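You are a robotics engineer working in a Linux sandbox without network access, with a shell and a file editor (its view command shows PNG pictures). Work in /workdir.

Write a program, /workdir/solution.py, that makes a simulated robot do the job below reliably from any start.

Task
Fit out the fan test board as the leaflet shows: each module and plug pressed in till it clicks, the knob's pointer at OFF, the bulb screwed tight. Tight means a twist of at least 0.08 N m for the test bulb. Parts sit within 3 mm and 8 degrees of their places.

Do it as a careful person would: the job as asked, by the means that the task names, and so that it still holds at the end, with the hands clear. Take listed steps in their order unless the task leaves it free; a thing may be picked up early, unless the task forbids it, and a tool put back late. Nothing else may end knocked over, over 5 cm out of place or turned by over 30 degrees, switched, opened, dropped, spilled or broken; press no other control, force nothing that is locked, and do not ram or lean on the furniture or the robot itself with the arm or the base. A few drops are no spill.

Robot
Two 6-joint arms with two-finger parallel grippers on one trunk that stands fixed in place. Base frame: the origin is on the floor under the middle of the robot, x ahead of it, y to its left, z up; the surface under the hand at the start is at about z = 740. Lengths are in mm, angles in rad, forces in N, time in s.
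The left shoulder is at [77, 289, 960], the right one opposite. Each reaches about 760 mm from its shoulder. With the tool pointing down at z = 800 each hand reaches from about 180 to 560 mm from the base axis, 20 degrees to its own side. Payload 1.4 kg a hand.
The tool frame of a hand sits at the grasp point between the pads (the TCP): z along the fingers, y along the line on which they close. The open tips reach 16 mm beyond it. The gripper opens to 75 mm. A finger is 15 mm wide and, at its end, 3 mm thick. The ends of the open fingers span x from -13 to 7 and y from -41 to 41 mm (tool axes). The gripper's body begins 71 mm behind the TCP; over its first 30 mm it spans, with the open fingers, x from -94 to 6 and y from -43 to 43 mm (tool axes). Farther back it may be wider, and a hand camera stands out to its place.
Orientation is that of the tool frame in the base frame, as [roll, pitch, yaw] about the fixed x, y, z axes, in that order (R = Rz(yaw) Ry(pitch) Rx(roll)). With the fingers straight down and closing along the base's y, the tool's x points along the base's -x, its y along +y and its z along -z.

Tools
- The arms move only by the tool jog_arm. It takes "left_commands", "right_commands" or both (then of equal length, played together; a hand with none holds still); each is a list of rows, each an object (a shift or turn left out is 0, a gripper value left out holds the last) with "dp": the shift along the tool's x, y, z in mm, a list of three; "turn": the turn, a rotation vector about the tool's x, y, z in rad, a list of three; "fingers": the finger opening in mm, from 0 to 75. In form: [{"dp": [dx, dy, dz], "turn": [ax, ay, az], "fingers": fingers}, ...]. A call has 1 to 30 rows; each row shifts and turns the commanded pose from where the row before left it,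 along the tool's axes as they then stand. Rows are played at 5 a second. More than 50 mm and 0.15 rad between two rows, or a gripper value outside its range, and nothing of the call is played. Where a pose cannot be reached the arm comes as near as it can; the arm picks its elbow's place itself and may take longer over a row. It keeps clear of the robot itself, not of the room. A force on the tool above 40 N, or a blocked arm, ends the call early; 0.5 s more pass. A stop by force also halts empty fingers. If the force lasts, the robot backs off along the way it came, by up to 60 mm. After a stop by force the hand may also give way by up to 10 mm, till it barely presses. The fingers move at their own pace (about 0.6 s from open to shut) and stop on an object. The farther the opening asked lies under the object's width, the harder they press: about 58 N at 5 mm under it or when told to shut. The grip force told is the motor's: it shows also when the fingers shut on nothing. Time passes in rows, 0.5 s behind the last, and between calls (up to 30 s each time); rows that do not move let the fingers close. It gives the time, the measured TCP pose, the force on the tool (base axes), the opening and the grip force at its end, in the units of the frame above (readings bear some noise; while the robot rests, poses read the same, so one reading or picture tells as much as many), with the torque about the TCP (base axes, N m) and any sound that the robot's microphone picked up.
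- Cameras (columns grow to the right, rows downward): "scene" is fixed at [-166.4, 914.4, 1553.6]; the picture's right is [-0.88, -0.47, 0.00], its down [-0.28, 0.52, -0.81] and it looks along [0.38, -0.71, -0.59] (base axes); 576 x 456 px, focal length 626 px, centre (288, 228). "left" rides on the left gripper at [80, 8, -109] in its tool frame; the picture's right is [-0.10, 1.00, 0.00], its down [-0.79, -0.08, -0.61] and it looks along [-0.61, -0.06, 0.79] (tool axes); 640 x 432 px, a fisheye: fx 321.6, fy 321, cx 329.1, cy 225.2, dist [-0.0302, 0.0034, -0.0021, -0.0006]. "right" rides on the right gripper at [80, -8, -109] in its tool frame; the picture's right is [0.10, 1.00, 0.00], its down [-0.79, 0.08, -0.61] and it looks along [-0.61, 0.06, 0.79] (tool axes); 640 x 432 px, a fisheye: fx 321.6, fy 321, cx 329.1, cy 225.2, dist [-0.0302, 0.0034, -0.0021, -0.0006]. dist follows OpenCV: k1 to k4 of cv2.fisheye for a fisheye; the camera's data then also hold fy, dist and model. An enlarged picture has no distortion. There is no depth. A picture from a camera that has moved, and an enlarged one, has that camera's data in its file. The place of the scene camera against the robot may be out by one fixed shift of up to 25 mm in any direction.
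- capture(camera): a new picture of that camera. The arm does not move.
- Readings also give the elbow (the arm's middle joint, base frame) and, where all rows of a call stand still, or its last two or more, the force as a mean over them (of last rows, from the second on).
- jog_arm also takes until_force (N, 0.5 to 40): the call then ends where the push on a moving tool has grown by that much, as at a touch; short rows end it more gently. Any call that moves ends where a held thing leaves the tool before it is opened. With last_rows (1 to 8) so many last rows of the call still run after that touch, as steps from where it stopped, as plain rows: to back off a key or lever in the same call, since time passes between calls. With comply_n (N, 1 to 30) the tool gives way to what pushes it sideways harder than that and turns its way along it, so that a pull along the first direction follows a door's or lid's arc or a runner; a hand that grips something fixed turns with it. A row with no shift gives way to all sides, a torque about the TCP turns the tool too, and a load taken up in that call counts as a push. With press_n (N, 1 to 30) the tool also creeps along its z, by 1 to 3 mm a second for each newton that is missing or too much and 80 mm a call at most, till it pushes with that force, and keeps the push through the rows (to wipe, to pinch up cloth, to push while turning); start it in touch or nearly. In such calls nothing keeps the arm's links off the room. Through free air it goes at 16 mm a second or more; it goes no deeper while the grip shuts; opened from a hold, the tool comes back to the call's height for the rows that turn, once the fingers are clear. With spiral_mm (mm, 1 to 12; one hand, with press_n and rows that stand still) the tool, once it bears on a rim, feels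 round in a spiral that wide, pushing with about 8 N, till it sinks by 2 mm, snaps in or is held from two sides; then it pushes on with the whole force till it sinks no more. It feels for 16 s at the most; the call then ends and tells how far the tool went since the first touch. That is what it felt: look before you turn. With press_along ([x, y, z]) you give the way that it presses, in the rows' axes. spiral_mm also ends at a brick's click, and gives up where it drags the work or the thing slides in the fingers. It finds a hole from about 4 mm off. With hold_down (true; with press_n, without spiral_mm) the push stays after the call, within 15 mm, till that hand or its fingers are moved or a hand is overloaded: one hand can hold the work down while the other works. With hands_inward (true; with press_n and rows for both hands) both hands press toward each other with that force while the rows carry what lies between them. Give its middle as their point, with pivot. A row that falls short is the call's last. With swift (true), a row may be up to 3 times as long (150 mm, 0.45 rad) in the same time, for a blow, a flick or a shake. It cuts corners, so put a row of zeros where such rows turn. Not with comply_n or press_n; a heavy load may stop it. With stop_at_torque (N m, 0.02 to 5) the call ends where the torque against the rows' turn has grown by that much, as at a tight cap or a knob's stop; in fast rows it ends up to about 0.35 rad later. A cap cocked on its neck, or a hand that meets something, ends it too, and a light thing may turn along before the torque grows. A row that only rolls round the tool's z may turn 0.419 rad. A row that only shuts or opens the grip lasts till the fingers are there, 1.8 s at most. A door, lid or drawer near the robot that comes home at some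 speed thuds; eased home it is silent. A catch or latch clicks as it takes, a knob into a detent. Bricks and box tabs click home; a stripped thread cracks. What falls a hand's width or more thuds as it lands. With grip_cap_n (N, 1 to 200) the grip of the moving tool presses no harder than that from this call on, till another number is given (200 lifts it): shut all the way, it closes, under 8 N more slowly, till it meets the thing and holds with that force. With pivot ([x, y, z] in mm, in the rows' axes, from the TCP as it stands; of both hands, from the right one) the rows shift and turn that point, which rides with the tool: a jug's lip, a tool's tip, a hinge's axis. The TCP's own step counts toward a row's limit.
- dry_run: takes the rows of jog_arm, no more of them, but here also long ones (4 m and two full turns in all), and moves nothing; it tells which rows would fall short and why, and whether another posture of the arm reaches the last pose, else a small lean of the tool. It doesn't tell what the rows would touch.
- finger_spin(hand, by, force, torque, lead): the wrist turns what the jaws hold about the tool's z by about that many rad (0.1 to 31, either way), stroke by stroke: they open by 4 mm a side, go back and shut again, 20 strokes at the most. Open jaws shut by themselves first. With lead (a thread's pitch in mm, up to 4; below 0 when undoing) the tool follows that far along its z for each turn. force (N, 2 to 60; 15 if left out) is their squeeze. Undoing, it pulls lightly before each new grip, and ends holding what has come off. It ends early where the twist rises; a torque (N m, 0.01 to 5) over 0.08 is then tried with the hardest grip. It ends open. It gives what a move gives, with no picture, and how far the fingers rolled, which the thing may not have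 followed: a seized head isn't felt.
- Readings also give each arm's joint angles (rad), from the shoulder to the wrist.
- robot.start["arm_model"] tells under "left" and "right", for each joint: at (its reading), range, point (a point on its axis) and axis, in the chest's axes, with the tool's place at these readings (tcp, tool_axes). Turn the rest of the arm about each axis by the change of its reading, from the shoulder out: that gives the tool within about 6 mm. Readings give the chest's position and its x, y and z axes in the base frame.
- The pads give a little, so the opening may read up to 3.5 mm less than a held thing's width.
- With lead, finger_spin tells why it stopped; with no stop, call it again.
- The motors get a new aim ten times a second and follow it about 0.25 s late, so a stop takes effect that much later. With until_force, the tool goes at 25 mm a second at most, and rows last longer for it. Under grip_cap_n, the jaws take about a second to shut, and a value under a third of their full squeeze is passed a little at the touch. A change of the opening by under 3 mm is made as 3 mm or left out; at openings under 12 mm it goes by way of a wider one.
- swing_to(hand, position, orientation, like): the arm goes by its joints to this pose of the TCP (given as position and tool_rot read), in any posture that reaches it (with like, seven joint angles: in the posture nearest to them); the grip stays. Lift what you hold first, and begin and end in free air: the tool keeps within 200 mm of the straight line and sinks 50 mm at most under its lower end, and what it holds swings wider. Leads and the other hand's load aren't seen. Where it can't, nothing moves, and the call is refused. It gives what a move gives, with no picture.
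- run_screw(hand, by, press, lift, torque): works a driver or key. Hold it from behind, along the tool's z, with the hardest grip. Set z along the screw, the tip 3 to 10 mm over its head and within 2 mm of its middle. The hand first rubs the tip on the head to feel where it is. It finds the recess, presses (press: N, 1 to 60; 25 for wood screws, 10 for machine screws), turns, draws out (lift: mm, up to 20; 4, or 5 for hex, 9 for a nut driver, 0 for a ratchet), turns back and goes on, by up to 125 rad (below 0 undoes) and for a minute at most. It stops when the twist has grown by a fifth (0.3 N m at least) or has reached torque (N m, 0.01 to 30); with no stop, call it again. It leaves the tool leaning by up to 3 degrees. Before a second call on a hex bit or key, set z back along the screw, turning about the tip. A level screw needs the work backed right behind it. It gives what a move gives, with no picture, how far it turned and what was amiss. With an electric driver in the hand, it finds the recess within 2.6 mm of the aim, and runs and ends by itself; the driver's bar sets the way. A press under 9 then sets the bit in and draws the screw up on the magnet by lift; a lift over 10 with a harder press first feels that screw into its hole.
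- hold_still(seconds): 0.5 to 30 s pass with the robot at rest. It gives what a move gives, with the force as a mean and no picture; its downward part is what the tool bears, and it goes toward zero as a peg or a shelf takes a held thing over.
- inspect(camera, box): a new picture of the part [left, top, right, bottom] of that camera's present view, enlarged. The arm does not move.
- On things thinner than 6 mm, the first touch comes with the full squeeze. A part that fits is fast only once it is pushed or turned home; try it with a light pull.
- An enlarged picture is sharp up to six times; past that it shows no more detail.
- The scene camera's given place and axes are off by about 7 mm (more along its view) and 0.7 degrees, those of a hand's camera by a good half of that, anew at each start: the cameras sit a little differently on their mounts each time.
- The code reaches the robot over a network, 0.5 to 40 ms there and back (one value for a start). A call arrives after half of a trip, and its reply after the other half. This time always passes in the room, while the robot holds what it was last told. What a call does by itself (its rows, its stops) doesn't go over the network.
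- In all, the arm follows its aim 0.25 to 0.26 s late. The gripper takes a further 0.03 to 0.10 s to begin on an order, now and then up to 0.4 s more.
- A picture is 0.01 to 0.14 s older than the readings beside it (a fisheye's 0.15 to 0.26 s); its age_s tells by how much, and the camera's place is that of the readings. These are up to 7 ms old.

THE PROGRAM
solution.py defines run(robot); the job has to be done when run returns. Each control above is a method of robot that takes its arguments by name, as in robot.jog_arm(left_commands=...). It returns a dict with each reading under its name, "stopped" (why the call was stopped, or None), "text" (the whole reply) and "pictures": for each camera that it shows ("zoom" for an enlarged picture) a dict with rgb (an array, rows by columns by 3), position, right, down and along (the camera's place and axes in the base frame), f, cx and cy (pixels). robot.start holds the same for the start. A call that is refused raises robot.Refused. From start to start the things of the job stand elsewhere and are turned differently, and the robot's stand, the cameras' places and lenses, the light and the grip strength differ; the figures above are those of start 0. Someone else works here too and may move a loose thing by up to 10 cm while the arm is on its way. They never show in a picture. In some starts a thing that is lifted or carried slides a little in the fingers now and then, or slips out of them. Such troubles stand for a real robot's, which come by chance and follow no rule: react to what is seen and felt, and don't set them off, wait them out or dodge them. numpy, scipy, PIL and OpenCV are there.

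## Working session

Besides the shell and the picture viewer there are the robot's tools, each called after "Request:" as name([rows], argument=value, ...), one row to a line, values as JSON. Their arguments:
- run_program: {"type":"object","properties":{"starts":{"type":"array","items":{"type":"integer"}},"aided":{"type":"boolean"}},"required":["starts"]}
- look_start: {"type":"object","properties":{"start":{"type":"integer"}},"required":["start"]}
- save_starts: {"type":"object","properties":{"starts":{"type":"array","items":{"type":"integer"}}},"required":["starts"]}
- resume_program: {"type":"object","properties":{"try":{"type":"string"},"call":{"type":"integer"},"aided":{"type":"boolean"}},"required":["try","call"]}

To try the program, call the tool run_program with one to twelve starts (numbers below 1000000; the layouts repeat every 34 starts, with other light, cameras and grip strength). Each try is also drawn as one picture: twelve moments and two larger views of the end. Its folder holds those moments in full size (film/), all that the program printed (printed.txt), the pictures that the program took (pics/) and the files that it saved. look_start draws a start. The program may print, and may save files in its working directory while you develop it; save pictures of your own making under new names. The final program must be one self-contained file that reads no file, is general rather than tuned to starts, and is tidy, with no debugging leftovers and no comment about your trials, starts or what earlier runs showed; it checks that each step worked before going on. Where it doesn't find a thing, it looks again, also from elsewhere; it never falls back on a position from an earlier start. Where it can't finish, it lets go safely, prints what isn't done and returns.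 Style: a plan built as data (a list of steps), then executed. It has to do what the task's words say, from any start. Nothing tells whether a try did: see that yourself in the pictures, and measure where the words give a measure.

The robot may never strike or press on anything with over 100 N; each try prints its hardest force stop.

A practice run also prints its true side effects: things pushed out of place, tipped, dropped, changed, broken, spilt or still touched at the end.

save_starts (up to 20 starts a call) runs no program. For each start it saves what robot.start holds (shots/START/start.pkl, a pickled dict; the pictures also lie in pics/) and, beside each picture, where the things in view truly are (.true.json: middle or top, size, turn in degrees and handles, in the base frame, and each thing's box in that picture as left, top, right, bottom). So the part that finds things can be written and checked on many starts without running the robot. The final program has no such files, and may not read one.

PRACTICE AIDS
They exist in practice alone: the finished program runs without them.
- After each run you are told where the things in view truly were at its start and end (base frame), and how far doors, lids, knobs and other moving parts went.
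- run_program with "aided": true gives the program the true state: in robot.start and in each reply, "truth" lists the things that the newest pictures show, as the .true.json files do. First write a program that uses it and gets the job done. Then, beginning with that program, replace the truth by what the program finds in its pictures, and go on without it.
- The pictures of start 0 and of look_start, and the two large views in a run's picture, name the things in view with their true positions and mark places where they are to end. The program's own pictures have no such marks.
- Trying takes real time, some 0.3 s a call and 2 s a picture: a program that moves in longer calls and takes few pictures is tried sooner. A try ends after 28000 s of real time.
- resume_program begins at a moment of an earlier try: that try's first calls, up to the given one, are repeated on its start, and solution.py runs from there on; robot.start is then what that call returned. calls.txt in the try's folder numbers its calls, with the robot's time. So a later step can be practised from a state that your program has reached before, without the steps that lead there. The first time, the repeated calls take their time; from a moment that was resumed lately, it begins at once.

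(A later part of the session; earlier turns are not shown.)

Request:
run_program(starts=[1,3,4,6,7,8,10,11,13,15,16,17])

```text
start 1: the program did not end by itself; ended at 152 s after 84 calls; force stops 0; side effects: none; picture: runs/030_start1/film.png
truly, at the start (base frame, mm): bulb holder middle [709.0, 269.0, 763.0], turned -21.0 degrees; capacitor socket middle [557.0, 278.0, 753.0], turned 36.0 degrees; two-pin socket middle [699.0, -317.0, 753.0], turned 110.0 degrees; three-pin socket middle [340.0, 216.0, 753.0], turned 19.0 degrees; main switch middle [324.0, -228.0, 755.0], turned 33.0 degrees; fuse base middle [623.0, 13.0, 753.0], turned -11.0 degrees; pilot lamp middle [318.0, -337.0, 756.0], turned -16.0 degrees; rocker switch middle [390.0, 63.0, 755.0], turned 33.0 degrees; rocker switch middle [355.0, -83.0, 755.0], turned 26.0 degrees; rocker switch middle [405.0, -16.0, 755.0], turned 74.0 degrees; fan regulator middle [463.0, 202.0, 759.0], turned -142.0 degrees; test bulb middle [407.0, -327.0, 776.0], turned 172.0 degrees; fuse carrier middle [462.0, -211.0, 749.0], turned -160.0 degrees; regulator knob middle [400.0, -389.0, 749.0], turned 113.0 degrees; test capacitor middle [367.0, -191.0, 752.0], turned 29.0 degrees; test capacitor middle [387.0, -132.0, 752.0], turned -119.0 degrees
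truly, at the end (base frame, mm): bulb holder middle [709.0, 269.0, 763.0], turned -21.0 degrees; capacitor socket middle [557.0, 278.0, 753.0], turned 36.0 degrees; two-pin socket middle [699.0, -317.0, 753.0], turned 110.0 degrees; three-pin socket middle [340.0, 216.0, 753.0], turned 19.0 degrees; main switch middle [324.0, -228.0, 755.0], turned 33.0 degrees; fuse base middle [623.0, 13.0, 753.0], turned -11.0 degrees; pilot lamp middle [318.0, -337.0, 756.0], turned -16.0 degrees; rocker switch middle [390.0, 63.0, 755.0], turned 33.0 degrees; rocker switch middle [355.0, -83.0, 755.0], turned 26.0 degrees; rocker switch middle [405.0, -16.0, 755.0], turned 74.0 degrees; fan regulator middle [463.0, 202.0, 759.0], turned -142.0 degrees; test bulb middle [407.0, -327.0, 776.0], turned 172.0 degrees; fuse carrier middle [462.0, -211.0, 749.0], turned -160.0 degrees; regulator knob middle [400.0, -389.0, 749.0], turned 113.0 degrees; test capacitor middle [367.0, -191.0, 752.0], turned 29.0 degrees; test capacitor middle [387.0, -132.0, 752.0], turned -119.0 degrees

start 3: the program ran to its end; ended at 1468 s after 884 calls; force stops 1, the hardest at 40 N; side effects: none; picture: runs/030_start3/film.png
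truly, at the start (base frame, mm): bulb holder middle [511.0, 213.0, 763.0], turned 152.0 degrees; capacitor socket middle [343.0, 100.0, 753.0], turned -13.0 degrees; two-pin socket middle [332.0, -406.0, 753.0], turned -157.0 degrees; three-pin socket middle [573.0, 138.0, 753.0], turned -96.0 degrees; main switch middle [326.0, 8.0, 755.0], turned -34.0 degrees; fuse base middle [437.0, 129.0, 753.0], turned 69.0 degrees; pilot lamp middle [336.0, -496.0, 756.0], turned -20.0 degrees; rocker switch middle [327.0, 181.0, 755.0], turned 84.0 degrees; rocker switch middle [613.0, -77.0, 755.0], turned 179.0 degrees; rocker switch middle [418.0, 26.0, 755.0], turned 50.0 degrees; fan regulator middle [332.0, -105.0, 759.0], turned 92.0 degrees; test bulb middle [609.0, -248.0, 776.0], turned 41.0 degrees; fuse carrier middle [314.0, -318.0, 749.0], turned 78.0 degrees; regulator knob middle [367.0, -248.0, 749.0], turned -149.0 degrees; test capacitor middle [420.0, -421.0, 752.0], turned -162.0 degrees; test capacitor middle [439.0, -325.0, 766.0], turned 68.0 degrees
truly, at the end (base frame, mm): bulb holder middle [561.0, 32.0, 787.0], turned 89.0 degrees; capacitor socket middle [561.0, -48.0, 778.0], turned -90.0 degrees; two-pin socket middle [561.0, -124.0, 778.0], turned -90.0 degrees; three-pin socket middle [561.0, -188.0, 778.0], turned -90.0 degrees; main switch middle [491.0, 44.0, 779.0], turned 90.0 degrees; fuse base middle [491.0, 8.0, 778.0], turned 90.0 degrees; pilot lamp middle [491.0, -28.0, 780.0], turned 90.0 degrees; rocker switch middle [491.0, -68.0, 779.0], turned 90.0 degrees; rocker switch middle [491.0, -130.0, 779.0], turned -90.0 degrees; rocker switch middle [491.0, -99.0, 779.0], turned 90.0 degrees; fan regulator middle [491.0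, -188.0, 783.0], turned -90.0 degrees; test bulb middle [561.0, 32.0, 828.0], turned 70.0 degrees; fuse carrier middle [491.0, 8.0, 795.0], turned 90.0 degrees; regulator knob middle [491.0, -188.0, 801.0], turned -90.0 degrees; test capacitor middle [561.0, -29.0, 807.0], turned -90.0 degrees; test capacitor middle [561.0, -67.0, 807.0], turned 90.0 degrees
1463 All parts are fitted.
1468 cpu 85 rss 1020 clicks 17

start 4: the program ran to its end; ended at 1532 s after 880 calls; force stops 0; side effects: none; picture: runs/030_start4/film.png
truly, at the start (base frame, mm): bulb holder middle [341.0, 133.0, 763.0], turned 56.0 degrees; capacitor socket middle [437.0, 287.0, 753.0], turned 120.0 degrees; two-pin socket middle [264.0, -323.0, 753.0], turned -174.0 degrees; three-pin socket middle [545.0, 298.0, 753.0], turned 169.0 degrees; main switch middle [338.0, 39.0, 755.0], turned -83.0 degrees; fuse base middle [310.0, 334.0, 753.0], turned 111.0 degrees; pilot lamp middle [722.0, -215.0, 756.0], turned -89.0 degrees; rocker switch middle [320.0, 210.0, 755.0], turned -123.0 degrees; rocker switch middle [575.0, 121.0, 755.0], turned 72.0 degrees; rocker switch middle [274.0, 38.0, 755.0], turned 172.0 degrees; fan regulator middle [431.0, 384.0, 759.0], turned 111.0 degrees; test bulb middle [350.0, -208.0, 776.0], turned 131.0 degrees; fuse carrier middle [445.0, -363.0, 749.0], turned -180.0 degrees; regulator knob middle [313.0, -135.0, 749.0], turned -53.0 degrees; test capacitor middle [482.0, -279.0, 759.0], turned -1.0 degrees; test capacitor middle [488.0, -117.0, 752.0], turned -57.0 degrees
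truly, at the end (base frame, mm): bulb holder middle [511.0, 183.0, 787.0], turned 90.0 degrees; capacitor socket middle [511.0, 102.0, 778.0], turned 90.0 degrees; two-pin socket middle [511.0, 26.0, 778.0], turned -90.0 degrees; three-pin socket middle [511.0, -38.0, 778.0], turned -90.0 degrees; main switch middle [441.0, 194.0, 779.0], turned -90.0 degrees; fuse base middle [441.0, 158.0, 778.0], turned 90.0 degrees; pilot lamp middle [441.0, 122.0, 780.0], turned -90.0 degrees; rocker switch middle [441.0, 51.0, 779.0], turned 90.0 degrees; rocker switch middle [441.0, 20.0, 779.0], turned 90.0 degrees; rocker switch middle [441.0, 82.0, 779.0], turned 90.0 degrees; fan regulator middle [441.0, -38.0, 783.0], turned -90.0 degrees; test bulb middle [511.0, 183.0, 828.0], turned 133.0 degrees; fuse carrier middle [441.0, 158.0, 795.0], turned 90.0 degrees; regulator knob middle [441.0, -38.0, 801.0], turned -89.0 degrees; test capacitor middle [511.0, 83.0, 807.0], turned -90.0 degrees; test capacitor middle [511.0, 121.0, 807.0], turned -90.0 degrees
1268 capacitor: the capacitor isn't where it was
1317 capacitor: out of reach
1348 capacitor: the capacitor isn't where it was
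1528 All parts are fitted.
1532 cpu 83 rss 1078 clicks 17

start 6: the program ran to its end; ended at 1389 s after 820 calls; force stops 1, the hardest at 40 N; side effects: none; picture: runs/030_start6/film.png
truly, at the start (base frame, mm): bulb holder middle [748.0, 223.0, 763.0], turned 111.0 degrees; capacitor socket middle [565.0, 182.0, 753.0], turned 76.0 degrees; two-pin socket middle [322.0, 41.0, 753.0], turned 84.0 degrees; three-pin socket middle [304.0, 222.0, 753.0], turned -98.0 degrees; main switch middle [351.0, 110.0, 755.0], turned 84.0 degrees; fuse base middle [278.0, -83.0, 753.0], turned -107.0 degrees; pilot lamp middle [292.0, -149.0, 756.0], turned -149.0 degrees; rocker switch middle [356.0, -130.0, 755.0], turned -19.0 degrees; rocker switch middle [285.0, 147.0, 755.0], turned 120.0 degrees; rocker switch middle [371.0, -243.0, 755.0], turned -2.0 degrees; fan regulator middle [386.0, 209.0, 759.0], turned -165.0 degrees; test bulb middle [520.0, -201.0, 776.0], turned -28.0 degrees; fuse carrier middle [274.0, -291.0, 749.0], turned -105.0 degrees; regulator knob middle [518.0, -450.0, 749.0], turned -106.0 degrees; test capacitor middle [574.0, -109.0, 752.0], turned 122.0 degrees; test capacitor middle [319.0, -245.0, 752.0], turned -45.0 degrees
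truly, at the end (base frame, mm): bulb holder middle [511.0, 82.0, 787.0], turned 90.0 degrees; capacitor socket middle [511.0, 2.0, 778.0], turned 90.0 degrees; two-pin socket middle [511.0, -74.0, 778.0], turned 90.0 degrees; three-pin socket middle [511.0, -138.0, 778.0], turned -90.0 degrees; main switch middle [441.0, 94.0, 779.0], turned 90.0 degrees; fuse base middle [441.0, 58.0, 778.0], turned -90.0 degrees; pilot lamp middle [441.0, 22.0, 780.0], turned -90.0 degrees; rocker switch middle [441.0, -49.0, 779.0], turned 90.0 degrees; rocker switch middle [441.0, -18.0, 779.0], turned 90.0 degrees; rocker switch middle [441.0, -80.0, 779.0], turned 90.0 degrees; fan regulator middle [441.0, -138.0, 783.0], turned -90.0 degrees; test bulb middle [511.0, 82.0, 828.0], turned -33.0 degrees; fuse carrier middle [441.0, 58.0, 795.0], turned -90.0 degrees; regulator knob middle [441.0, -138.0, 801.0], turned -92.0 degrees; test capacitor middle [325.0, -156.0, 752.0], turned -119.0 degrees; test capacitor middle [511.0, 21.0, 807.0], turned 90.0 degrees
1251 capacitor: the right arm was stopped: it can't go there
1253 capacitor: the right arm was stopped: it can't go there
1255 capacitor: the right arm was stopped: it can't go there
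1258 capacitor: the right arm was stopped: it can't go there
1260 capacitor: the right arm was stopped: it can't go there
1262 capacitor: the right arm was stopped: it can't go there
1264 capacitor: the right arm was stopped: it can't go there
1266 capacitor: the right arm was stopped: it can't go there
1266 FAILED capacitor Trouble("the capacitor couldn't be fitted")
1384 All parts are fitted.
1389 cpu 105 rss 962 clicks 16

start 7: the program ran to its end; ended at 1741 s after 1042 calls; force stops 0; side effects: none; picture: runs/030_start7/film.png
truly, at the start (base frame, mm): bulb holder middle [549.0, 327.0, 763.0], turned -41.0 degrees; capacitor socket middle [426.0, 20.0, 753.0], turned 22.0 degrees; two-pin socket middle [484.0, -425.0, 753.0], turned 82.0 degrees; three-pin socket middle [455.0, 166.0, 753.0], turned 175.0 degrees; main switch middle [424.0, -81.0, 755.0], turned -13.0 degrees; fuse base middle [411.0, 304.0, 753.0], turned 33.0 degrees; pilot lamp middle [440.0, -347.0, 756.0], turned 10.0 degrees; rocker switch middle [384.0, -159.0, 755.0], turned -177.0 degrees; rocker switch middle [376.0, 117.0, 755.0], turned 140.0 degrees; rocker switch middle [360.0, -287.0, 755.0], turned -68.0 degrees; fan regulator middle [377.0, 234.0, 759.0], turned -4.0 degrees; test bulb middle [639.0, -306.0, 782.0], turned -86.0 degrees; fuse carrier middle [331.0, -30.0, 749.0], turned -11.0 degrees; regulator knob middle [452.0, -208.0, 749.0], turned -23.0 degrees; test capacitor middle [412.0, -224.0, 752.0], turned -69.0 degrees; test capacitor middle [681.0, -14.0, 752.0], turned 80.0 degrees
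truly, at the end (base frame, mm): bulb holder middle [611.0, 132.0, 787.0], turned -90.0 degrees; capacitor socket middle [611.0, 52.0, 778.0], turned 90.0 degrees; two-pin socket middle [611.0, -24.0, 778.0], turned 90.0 degrees; three-pin socket middle [611.0, -88.0, 778.0], turned -90.0 degrees; main switch middle [541.0, 144.0, 779.0], turned 90.0 degrees; fuse base middle [541.0, 108.0, 778.0], turned 90.0 degrees; pilot lamp middle [541.0, 72.0, 780.0], turned -90.0 degrees; rocker switch middle [541.0, -30.0, 780.0], turned -90.0 degrees; rocker switch middle [541.0, 1.0, 779.0], turned 90.0 degrees; rocker switch middle [541.0, 32.0, 779.0], turned -89.0 degrees; fan regulator middle [541.0, -88.0, 783.0], turned -90.0 degrees; test bulb middle [611.0, 132.0, 828.0], turned -88.0 degrees; fuse carrier middle [541.0, 108.0, 795.0], turned -90.0 degrees; regulator knob middle [541.0, -88.0, 801.0], turned -92.0 degrees; test capacitor middle [611.0, 71.0, 807.0], turned 90.0 degrees; test capacitor middle [681.0, -14.0, 752.0], turned 80.0 degrees
 155 bulb holder: no way to take the capacitor
 155 bulb holder: no way to take the capacitor
1504 capacitor: no way to take the capacitor
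1504 capacitor: no way to take the capacitor
1504 capacitor: no way to take the capacitor
1504 capacitor: no way to take the capacitor
1504 capacitor: no way to take the capacitor
1504 capacitor: no way to take the capacitor
1504 capacitor: no way to take the capacitor
1504 capacitor: no way to take the capacitor
1504 FAILED capacitor Trouble("the capacitor couldn't be fitted")
1736 All parts are fitted.
1741 cpu 344 rss 1049 clicks 16

start 8: the program ran to its end; ended at 1567 s after 963 calls; force stops 0; side effects: none; picture: runs/030_start8/film.png
truly, at the start (base frame, mm): bulb holder middle [456.0, 224.0, 763.0], turned 103.0 degrees; capacitor socket middle [357.0, 203.0, 753.0], turned -102.0 degrees; two-pin socket middle [277.0, -361.0, 753.0], turned 97.0 degrees; three-pin socket middle [286.0, 327.0, 753.0], turned -37.0 degrees; main switch middle [372.0, 90.0, 755.0], turned -26.0 degrees; fuse base middle [558.0, 245.0, 753.0], turned 1.0 degrees; pilot lamp middle [253.0, -69.0, 756.0], turned -62.0 degrees; rocker switch middle [281.0, 36.0, 755.0], turned -87.0 degrees; rocker switch middle [343.0, -125.0, 755.0], turned 53.0 degrees; rocker switch middle [363.0, 18.0, 755.0], turned -167.0 degrees; fan regulator middle [361.0, 300.0, 759.0], turned -8.0 degrees; test bulb middle [517.0, -287.0, 782.0], turned -87.0 degrees; fuse carrier middle [579.0, 65.0, 749.0], turned -169.0 degrees; regulator knob middle [298.0, -15.0, 749.0], turned 157.0 degrees; test capacitor middle [372.0, -329.0, 752.0], turned -165.0 degrees; test capacitor middle [534.0, -349.0, 752.0], turned 118.0 degrees
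truly, at the end (base frame, mm): bulb holder middle [511.0, 132.0, 787.0], turned 90.0 degrees; capacitor socket middle [511.0, 52.0, 778.0], turned -90.0 degrees; two-pin socket middle [511.0, -24.0, 778.0], turned -90.0 degrees; three-pin socket middle [511.0, -88.0, 778.0], turned -90.0 degrees; main switch middle [441.0, 144.0, 779.0], turned 90.0 degrees; fuse base middle [441.0, 108.0, 778.0], turned -90.0 degrees; pilot lamp middle [441.0, 72.0, 780.0], turned -90.0 degrees; rocker switch middle [441.0, 32.0, 779.0], turned -90.0 degrees; rocker switch middle [441.0, 1.0, 779.0], turned 90.0 degrees; rocker switch middle [441.0, -30.0, 780.0], turned -90.0 degrees; fan regulator middle [441.0, -88.0, 783.0], turned -90.0 degrees; test bulb middle [511.0, 132.0, 828.0], turned -89.0 degrees; fuse carrier middle [441.0, 108.0, 795.0], turned -90.0 degrees; regulator knob middle [441.0, -88.0, 801.0], turned -90.0 degrees; test capacitor middle [511.0, 71.0, 807.0], turned -90.0 degrees; test capacitor middle [511.0, 33.0, 807.0], turned 90.0 degrees
1083 bulb: the fingers can't get round the bulb
1563 All parts are fitted.
1567 cpu 77 rss 1024 clicks 17

start 10: the program ran to its end; ended at 1562 s after 977 calls; force stops 0; side effects: none; picture: runs/030_start10/film.png
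truly, at the start (base frame, mm): bulb holder middle [605.0, 245.0, 763.0], turned -123.0 degrees; capacitor socket middle [453.0, 310.0, 753.0], turned 166.0 degrees; two-pin socket middle [424.0, 72.0, 753.0], turned 114.0 degrees; three-pin socket middle [547.0, 342.0, 753.0], turned -142.0 degrees; main switch middle [414.0, 145.0, 755.0], turned -7.0 degrees; fuse base middle [323.0, -65.0, 753.0], turned 6.0 degrees; pilot lamp middle [388.0, -97.0, 756.0], turned -69.0 degrees; rocker switch middle [324.0, 148.0, 755.0], turned -52.0 degrees; rocker switch middle [397.0, -159.0, 755.0], turned 141.0 degrees; rocker switch middle [364.0, 82.0, 755.0], turned -9.0 degrees; fan regulator middle [362.0, 286.0, 759.0], turned 91.0 degrees; test bulb middle [592.0, -272.0, 782.0], turned -91.0 degrees; fuse carrier middle [522.0, -365.0, 749.0], turned -1.0 degrees; regulator knob middle [311.0, -146.0, 749.0], turned -51.0 degrees; test capacitor middle [405.0, -53.0, 752.0], turned 55.0 degrees; test capacitor middle [460.0, -372.0, 752.0], turned -77.0 degrees
truly, at the end (base frame, mm): bulb holder middle [561.0, 182.0, 787.0], turned -90.0 degrees; capacitor socket middle [561.0, 102.0, 778.0], turned -90.0 degrees; two-pin socket middle [561.0, 26.0, 778.0], turned 90.0 degrees; three-pin socket middle [561.0, -38.0, 778.0], turned -90.0 degrees; main switch middle [491.0, 194.0, 780.0], turned -90.0 degrees; fuse base middle [491.0, 158.0, 778.0], turned 90.0 degrees; pilot lamp middle [491.0, 122.0, 780.0], turned -90.0 degrees; rocker switch middle [491.0, 82.0, 779.0], turned -90.0 degrees; rocker switch middle [491.0, 20.0, 779.0], turned -90.0 degrees; rocker switch middle [491.0, 51.0, 779.0], turned -90.0 degrees; fan regulator middle [491.0, -38.0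, 783.0], turned -90.0 degrees; test bulb middle [561.0, 182.0, 828.0], turned -62.0 degrees; fuse carrier middle [491.0, 158.0, 795.0], turned -90.0 degrees; regulator knob middle [491.0, -38.0, 801.0], turned -94.0 degrees; test capacitor middle [561.0, 121.0, 807.0], turned -90.0 degrees; test capacitor middle [561.0, 83.0, 807.0], turned -90.0 degrees
1556 All parts are fitted.
1562 cpu 71 rss 1020 clicks 17

start 11: the program did not end by itself; ended at 162 s after 84 calls; force stops 0; side effects: none; picture: runs/030_start11/film.png
truly, at the start (base frame, mm): bulb holder middle [488.0, 231.0, 763.0], turned -121.0 degrees; capacitor socket middle [390.0, 305.0, 753.0], turned -85.0 degrees; two-pin socket middle [266.0, 61.0, 753.0], turned 117.0 degrees; three-pin socket middle [290.0, 254.0, 753.0], turned -89.0 degrees; main switch middle [290.0, -173.0, 755.0], turned -15.0 degrees; fuse base middle [280.0, 118.0, 753.0], turned -88.0 degrees; pilot lamp middle [317.0, -326.0, 756.0], turned -145.0 degrees; rocker switch middle [261.0, -22.0, 755.0], turned -53.0 degrees; rocker switch middle [329.0, 43.0, 755.0], turned 29.0 degrees; rocker switch middle [269.0, -97.0, 755.0], turned 11.0 degrees; fan regulator middle [223.0, 263.0, 759.0], turned 75.0 degrees; test bulb middle [467.0, -293.0, 782.0], turned -100.0 degrees; fuse carrier middle [554.0, -297.0, 749.0], turned 91.0 degrees; regulator knob middle [395.0, -146.0, 749.0], turned -125.0 degrees; test capacitor middle [452.0, -363.0, 752.0], turned -76.0 degrees; test capacitor middle [238.0, -342.0, 752.0], turned 6.0 degrees
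truly, at the end (base frame, mm): bulb holder middle [488.0, 231.0, 763.0], turned -121.0 degrees; capacitor socket middle [390.0, 305.0, 753.0], turned -85.0 degrees; two-pin socket middle [266.0, 61.0, 753.0], turned 117.0 degrees; three-pin socket middle [290.0, 254.0, 753.0], turned -89.0 degrees; main switch middle [290.0, -173.0, 755.0], turned -15.0 degrees; fuse base middle [280.0, 118.0, 753.0], turned -88.0 degrees; pilot lamp middle [317.0, -326.0, 756.0], turned -145.0 degrees; rocker switch middle [261.0, -22.0, 755.0], turned -53.0 degrees; rocker switch middle [329.0, 43.0, 755.0], turned 29.0 degrees; rocker switch middle [269.0, -97.0, 755.0], turned 11.0 degrees; fan regulator middle [223.0, 263.0, 759.0], turned 75.0 degrees; test bulb middle [467.0, -293.0, 782.0], turned -100.0 degrees; fuse carrier middle [554.0, -297.0, 749.0], turned 91.0 degrees; regulator knob middle [395.0, -146.0, 749.0], turned -125.0 degrees; test capacitor middle [452.0, -363.0, 752.0], turned -76.0 degrees; test capacitor middle [238.0, -342.0, 752.0], turned 6.0 degrees

start 13: the program ran to its end; ended at 1513 s after 873 calls; force stops 0; side effects: none; picture: runs/030_start13/film.png
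truly, at the start (base frame, mm): bulb holder middle [484.0, 285.0, 763.0], turned 169.0 degrees; capacitor socket middle [579.0, 246.0, 753.0], turned 155.0 degrees; two-pin socket middle [385.0, -195.0, 753.0], turned -13.0 degrees; three-pin socket middle [363.0, 329.0, 753.0], turned -60.0 degrees; main switch middle [348.0, 164.0, 755.0], turned -146.0 degrees; fuse base middle [627.0, 162.0, 753.0], turned 172.0 degrees; pilot lamp middle [320.0, -237.0, 756.0], turned 83.0 degrees; rocker switch middle [370.0, 34.0, 755.0], turned 100.0 degrees; rocker switch middle [344.0, -28.0, 755.0], turned 49.0 degrees; rocker switch middle [403.0, -301.0, 755.0], turned -23.0 degrees; fan regulator middle [365.0, 243.0, 759.0], turned -80.0 degrees; test bulb middle [690.0, -214.0, 776.0], turned 90.0 degrees; fuse carrier middle [411.0, -7.0, 749.0], turned 143.0 degrees; regulator knob middle [417.0, -91.0, 749.0], turned -43.0 degrees; test capacitor middle [521.0, -168.0, 752.0], turned -103.0 degrees; test capacitor middle [475.0, -412.0, 752.0], turned -129.0 degrees
truly, at the end (base frame, mm): bulb holder middle [561.0, 132.0, 787.0], turned 90.0 degrees; capacitor socket middle [561.0, 52.0, 778.0], turned 90.0 degrees; two-pin socket middle [561.0, -24.0, 778.0], turned -90.0 degrees; three-pin socket middle [561.0, -88.0, 778.0], turned -90.0 degrees; main switch middle [491.0, 144.0, 779.0], turned -90.0 degrees; fuse base middle [491.0, 108.0, 778.0], turned 90.0 degrees; pilot lamp middle [491.0, 72.0, 780.0], turned 90.0 degrees; rocker switch middle [491.0, 1.0, 779.0], turned 90.0 degrees; rocker switch middle [491.0, 32.0, 779.0], turned 90.0 degrees; rocker switch middle [491.0, -30.0, 779.0], turned 90.0 degrees; fan regulator middle [491.0, -88.0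, 783.0], turned -90.0 degrees; test bulb middle [561.0, 132.0, 828.0], turned 116.0 degrees; fuse carrier middle [491.0, 108.0, 795.0], turned -90.0 degrees; regulator knob middle [491.0, -88.0, 801.0], turned -92.0 degrees; test capacitor middle [561.0, 33.0, 807.0], turned 90.0 degrees; test capacitor middle [561.0, 71.0, 807.0], turned 90.0 degrees
1076 fuse carrier: the left arm was stopped: it can't go there
1509 All parts are fitted.
1513 cpu 83 rss 1037 clicks 17

start 15: the program ran to its end; ended at 1825 s after 1050 calls; force stops 0; side effects: none; picture: runs/030_start15/film.png
truly, at the start (base frame, mm): bulb holder middle [475.0, 221.0, 763.0], turned 5.0 degrees; capacitor socket middle [544.0, 327.0, 753.0], turned -149.0 degrees; two-pin socket middle [740.0, -322.0, 753.0], turned 55.0 degrees; three-pin socket middle [599.0, 242.0, 753.0], turned 106.0 degrees; main switch middle [421.0, -196.0, 755.0], turned -26.0 degrees; fuse base middle [375.0, 206.0, 753.0], turned -77.0 degrees; pilot lamp middle [680.0, 16.0, 756.0], turned 80.0 degrees; rocker switch middle [407.0, -99.0, 755.0], turned 137.0 degrees; rocker switch middle [678.0, 165.0, 755.0], turned -29.0 degrees; rocker switch middle [462.0, -288.0, 755.0], turned 102.0 degrees; fan regulator middle [370.0, 108.0, 759.0], turned -70.0 degrees; test bulb middle [729.0, -248.0, 776.0], turned 134.0 degrees; fuse carrier middle [450.0, -18.0, 749.0], turned 172.0 degrees; regulator knob middle [657.0, -413.0, 749.0], turned -41.0 degrees; test capacitor middle [692.0, -127.0, 752.0], turned 120.0 degrees; test capacitor middle [361.0, -81.0, 752.0], turned 148.0 degrees
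truly, at the end (base frame, mm): bulb holder middle [611.0, 132.0, 787.0], turned -90.0 degrees; capacitor socket middle [611.0, 52.0, 778.0], turned 90.0 degrees; two-pin socket middle [611.0, -24.0, 778.0], turned 90.0 degrees; three-pin socket middle [611.0, -88.0, 778.0], turned -90.0 degrees; main switch middle [541.0, 144.0, 779.0], turned -90.0 degrees; fuse base middle [541.0, 108.0, 778.0], turned 90.0 degrees; pilot lamp middle [541.0, 72.0, 780.0], turned 90.0 degrees; rocker switch middle [541.0, 32.0, 779.0], turned 90.0 degrees; rocker switch middle [541.0, -30.0, 780.0], turned -90.0 degrees; rocker switch middle [541.0, 1.0, 780.0], turned -90.0 degrees; fan regulator middle [541.0, -88.0, 783.0], turned -90.0 degrees; test bulb middle [611.0, 132.0, 828.0], turned -168.0 degrees; fuse carrier middle [541.0, 108.0, 795.0], turned 90.0 degrees; regulator knob middle [541.0, -88.0, 801.0], turned -89.0 degrees; test capacitor middle [611.0, 33.0, 807.0], turned 90.0 degrees; test capacitor middle [611.0, 71.0, 807.0], turned -90.0 degrees
 265 capacitor socket: the fingers can't get round the capacitor socket
 437 three-pin socket: the three-pin socket isn't where it was
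1506 capacitor: the fingers can't get round the capacitor
1820 All parts are fitted.
1825 cpu 134 rss 1037 clicks 17

start 16: the program ran to its end; ended at 1499 s after 913 calls; force stops 1, the hardest at 40 N; side effects: none; picture: runs/030_start16/film.png
truly, at the start (base frame, mm): bulb holder middle [350.0, 236.0, 763.0], turned 84.0 degrees; capacitor socket middle [528.0, 303.0, 753.0], turned -155.0 degrees; two-pin socket middle [387.0, -339.0, 753.0], turned -40.0 degrees; three-pin socket middle [290.0, 348.0, 753.0], turned 136.0 degrees; main switch middle [366.0, 127.0, 755.0], turned 72.0 degrees; fuse base middle [431.0, 355.0, 753.0], turned 13.0 degrees; pilot lamp middle [311.0, -137.0, 756.0], turned 116.0 degrees; rocker switch middle [282.0, 146.0, 755.0], turned 115.0 degrees; rocker switch middle [271.0, 34.0, 755.0], turned 15.0 degrees; rocker switch middle [310.0, -43.0, 755.0], turned -57.0 degrees; fan regulator middle [273.0, 273.0, 759.0], turned -3.0 degrees; test bulb middle [577.0, -114.0, 776.0], turned 28.0 degrees; fuse carrier middle [466.0, -321.0, 749.0], turned -95.0 degrees; regulator knob middle [346.0, 75.0, 749.0], turned 14.0 degrees; test capacitor middle [374.0, -127.0, 752.0], turned -14.0 degrees; test capacitor middle [333.0, 52.0, 752.0], turned 39.0 degrees
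truly, at the end (base frame, mm): bulb holder middle [511.0, 182.0, 787.0], turned 90.0 degrees; capacitor socket middle [511.0, 102.0, 778.0], turned 90.0 degrees; two-pin socket middle [511.0, 26.0, 778.0], turned 90.0 degrees; three-pin socket middle [511.0, -38.0, 778.0], turned -90.0 degrees; main switch middle [441.0, 194.0, 779.0], turned 90.0 degrees; fuse base middle [441.0, 158.0, 778.0], turned -90.0 degrees; pilot lamp middle [441.0, 122.0, 780.0], turned 90.0 degrees; rocker switch middle [441.0, 51.0, 779.0], turned 90.0 degrees; rocker switch middle [441.0, 82.0, 779.0], turned -90.0 degrees; rocker switch middle [441.0, 20.0, 779.0], turned -90.0 degrees; fan regulator middle [441.0, -38.0, 783.0], turned -90.0 degrees; test bulb middle [511.0, 182.0, 828.0], turned 29.0 degrees; fuse carrier middle [441.0, 158.0, 795.0], turned -90.0 degrees; regulator knob middle [441.0, -38.0, 801.0], turned -89.0 degrees; test capacitor middle [511.0, 83.0, 807.0], turned 90.0 degrees; test capacitor middle [511.0, 121.0, 807.0], turned -90.0 degrees
1174 capacitor: out of reach
1495 All parts are fitted.
1499 cpu 74 rss 1057 clicks 17

start 17: the program ran to its end; ended at 1562 s after 826 calls; force stops 1, the hardest at 40 N; side effects: none; picture: runs/030_start17/film.png
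truly, at the start (base frame, mm): bulb holder middle [360.0, 169.0, 763.0], turned 114.0 degrees; capacitor socket middle [459.0, 161.0, 753.0], turned 2.0 degrees; two-pin socket middle [502.0, -507.0, 753.0], turned 94.0 degrees; three-pin socket middle [246.0, 192.0, 753.0], turned 153.0 degrees; main switch middle [307.0, -108.0, 755.0], turned 58.0 degrees; fuse base middle [227.0, -276.0, 753.0], turned 112.0 degrees; pilot lamp middle [237.0, -70.0, 756.0], turned -116.0 degrees; rocker switch middle [262.0, -210.0, 755.0], turned -161.0 degrees; rocker switch middle [310.0, -33.0, 755.0], turned 0.0 degrees; rocker switch middle [325.0, -180.0, 755.0], turned 128.0 degrees; fan regulator middle [272.0, 94.0, 759.0], turned 4.0 degrees; test bulb middle [619.0, -364.0, 776.0], turned 47.0 degrees; fuse carrier middle [531.0, -79.0, 749.0], turned -113.0 degrees; regulator knob middle [361.0, -527.0, 749.0], turned 5.0 degrees; test capacitor middle [244.0, -157.0, 752.0], turned 60.0 degrees; test capacitor middle [535.0, -123.0, 752.0], turned 152.0 degrees
truly, at the end (base frame, mm): bulb holder middle [461.0, 32.0, 787.0], turned 89.0 degrees; capacitor socket middle [461.0, -48.0, 778.0], turned -90.0 degrees; two-pin socket middle [461.0, -124.0, 778.0], turned 90.0 degrees; three-pin socket middle [461.0, -188.0, 778.0], turned -90.0 degrees; main switch middle [391.0, 44.0, 779.0], turned 90.0 degrees; fuse base middle [391.0, 8.0, 778.0], turned -90.0 degrees; pilot lamp middle [391.0, -28.0, 780.0], turned -90.0 degrees; rocker switch middle [391.0, -68.0, 779.0], turned -90.0 degrees; rocker switch middle [391.0, -99.0, 780.0], turned 90.0 degrees; rocker switch middle [391.0, -130.0, 780.0], turned 90.0 degrees; fan regulator middle [391.0,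 -188.0, 783.0], turned -90.0 degrees; test bulb middle [461.0, 32.0, 828.0], turned 50.0 degrees; fuse carrier middle [391.0, 8.0, 795.0], turned -90.0 degrees; regulator knob middle [391.0, -188.0, 801.0], turned -89.0 degrees; test capacitor middle [461.0, -67.0, 807.0], turned -90.0 degrees; test capacitor middle [461.0, -29.0, 807.0], turned 90.0 degrees
 178 bulb holder: the bulb holder isn't where it was
1006 fuse carrier: the fingers can't get round the fuse carrier
1083 fuse carrier: the fingers can't get round the fuse carrier
1557 All parts are fitted.
1562 cpu 189 rss 1035 clicks 17
```

```bash
cd /workdir; for k in 1 11; do echo == $k; ls -la runs/030_start$k | head -20; cat runs/030_start$k/printed.txt | tail; tail -5 runs/030_start$k/trace.txt; tail -3 runs/030_start$k/calls.txt | cut -c1-200; done; free -m; dmesg 2>/dev/null | tail -5; cat /sys/fs/cgroup/memory.max /sys/fs/cgroup/memory.events 2>/dev/null
```

```text
== 1
total 1596
drwxr-xr-x  4 agent agent    4096 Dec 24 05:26 .
drwxr-xr-x 71 agent agent    4096 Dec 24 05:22 ..
-rw-r--r--  1 agent agent    1530 Jan  1  1970 calls.txt
drwxr-xr-x  2 agent agent    4096 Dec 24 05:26 film
-rw-r--r--  1 agent agent 1474911 Jan  1  1970 film.png
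-rw-r--r--  1 agent agent    4239 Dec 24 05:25 found.pkl
drwxr-xr-x  2 agent agent    4096 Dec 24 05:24 pics
-rw-r--r--  1 agent agent       0 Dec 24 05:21 printed.txt
-rw-r--r--  1 agent agent  120879 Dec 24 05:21 solution.py
-rw-r--r--  1 agent agent    1024 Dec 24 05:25 trace.txt
 148 vantage 1.01 left [-0.  0.  1.] 320.0
 152 vantage -0.23 left [-0.7 -0.2  0.7] 320.0
 152 found 17 [] missing ['bulb holder']
 152 found 1 [('bulb holder', [704.0, 264.0, 763.0])] missing []
 152 ===== bulb holder
82 147.6 s inspect
83 152.3 s jog_arm
84 152.3 s inspect
== 11
total 1524
drwxr-xr-x  4 agent agent    4096 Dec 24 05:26 .
drwxr-xr-x 71 agent agent    4096 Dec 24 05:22 ..
-rw-r--r--  1 agent agent    1536 Jan  1  1970 calls.txt
drwxr-xr-x  2 agent agent    4096 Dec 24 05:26 film
-rw-r--r--  1 agent agent 1401501 Jan  1  1970 film.png
-rw-r--r--  1 agent agent    4239 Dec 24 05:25 found.pkl
drwxr-xr-x  2 agent agent    4096 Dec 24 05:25 pics
-rw-r--r--  1 agent agent       0 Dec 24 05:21 printed.txt
-rw-r--r--  1 agent agent  120879 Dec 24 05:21 solution.py
-rw-r--r--  1 agent agent    1301 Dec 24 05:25 trace.txt
 162   seen knob 0.57 0.60 [ 390. -150.  750.] 1.0 True True
 162   seen knob 0.59 0.61 [ 390. -151.  750.] 1.0 True True
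 162   seen knob 0.60 0.62 [ 389. -151.  749.] 1.0 True True
 162 found 18 [] missing []
 162 ===== bulb holder
82 159.3 s inspect
83 162.3 s jog_arm
84 162.3 s inspect
               total        used        free      shared  buff/cache   available
Mem:            3984         364        3564          13         287        3619
Swap:              0           0           0
```

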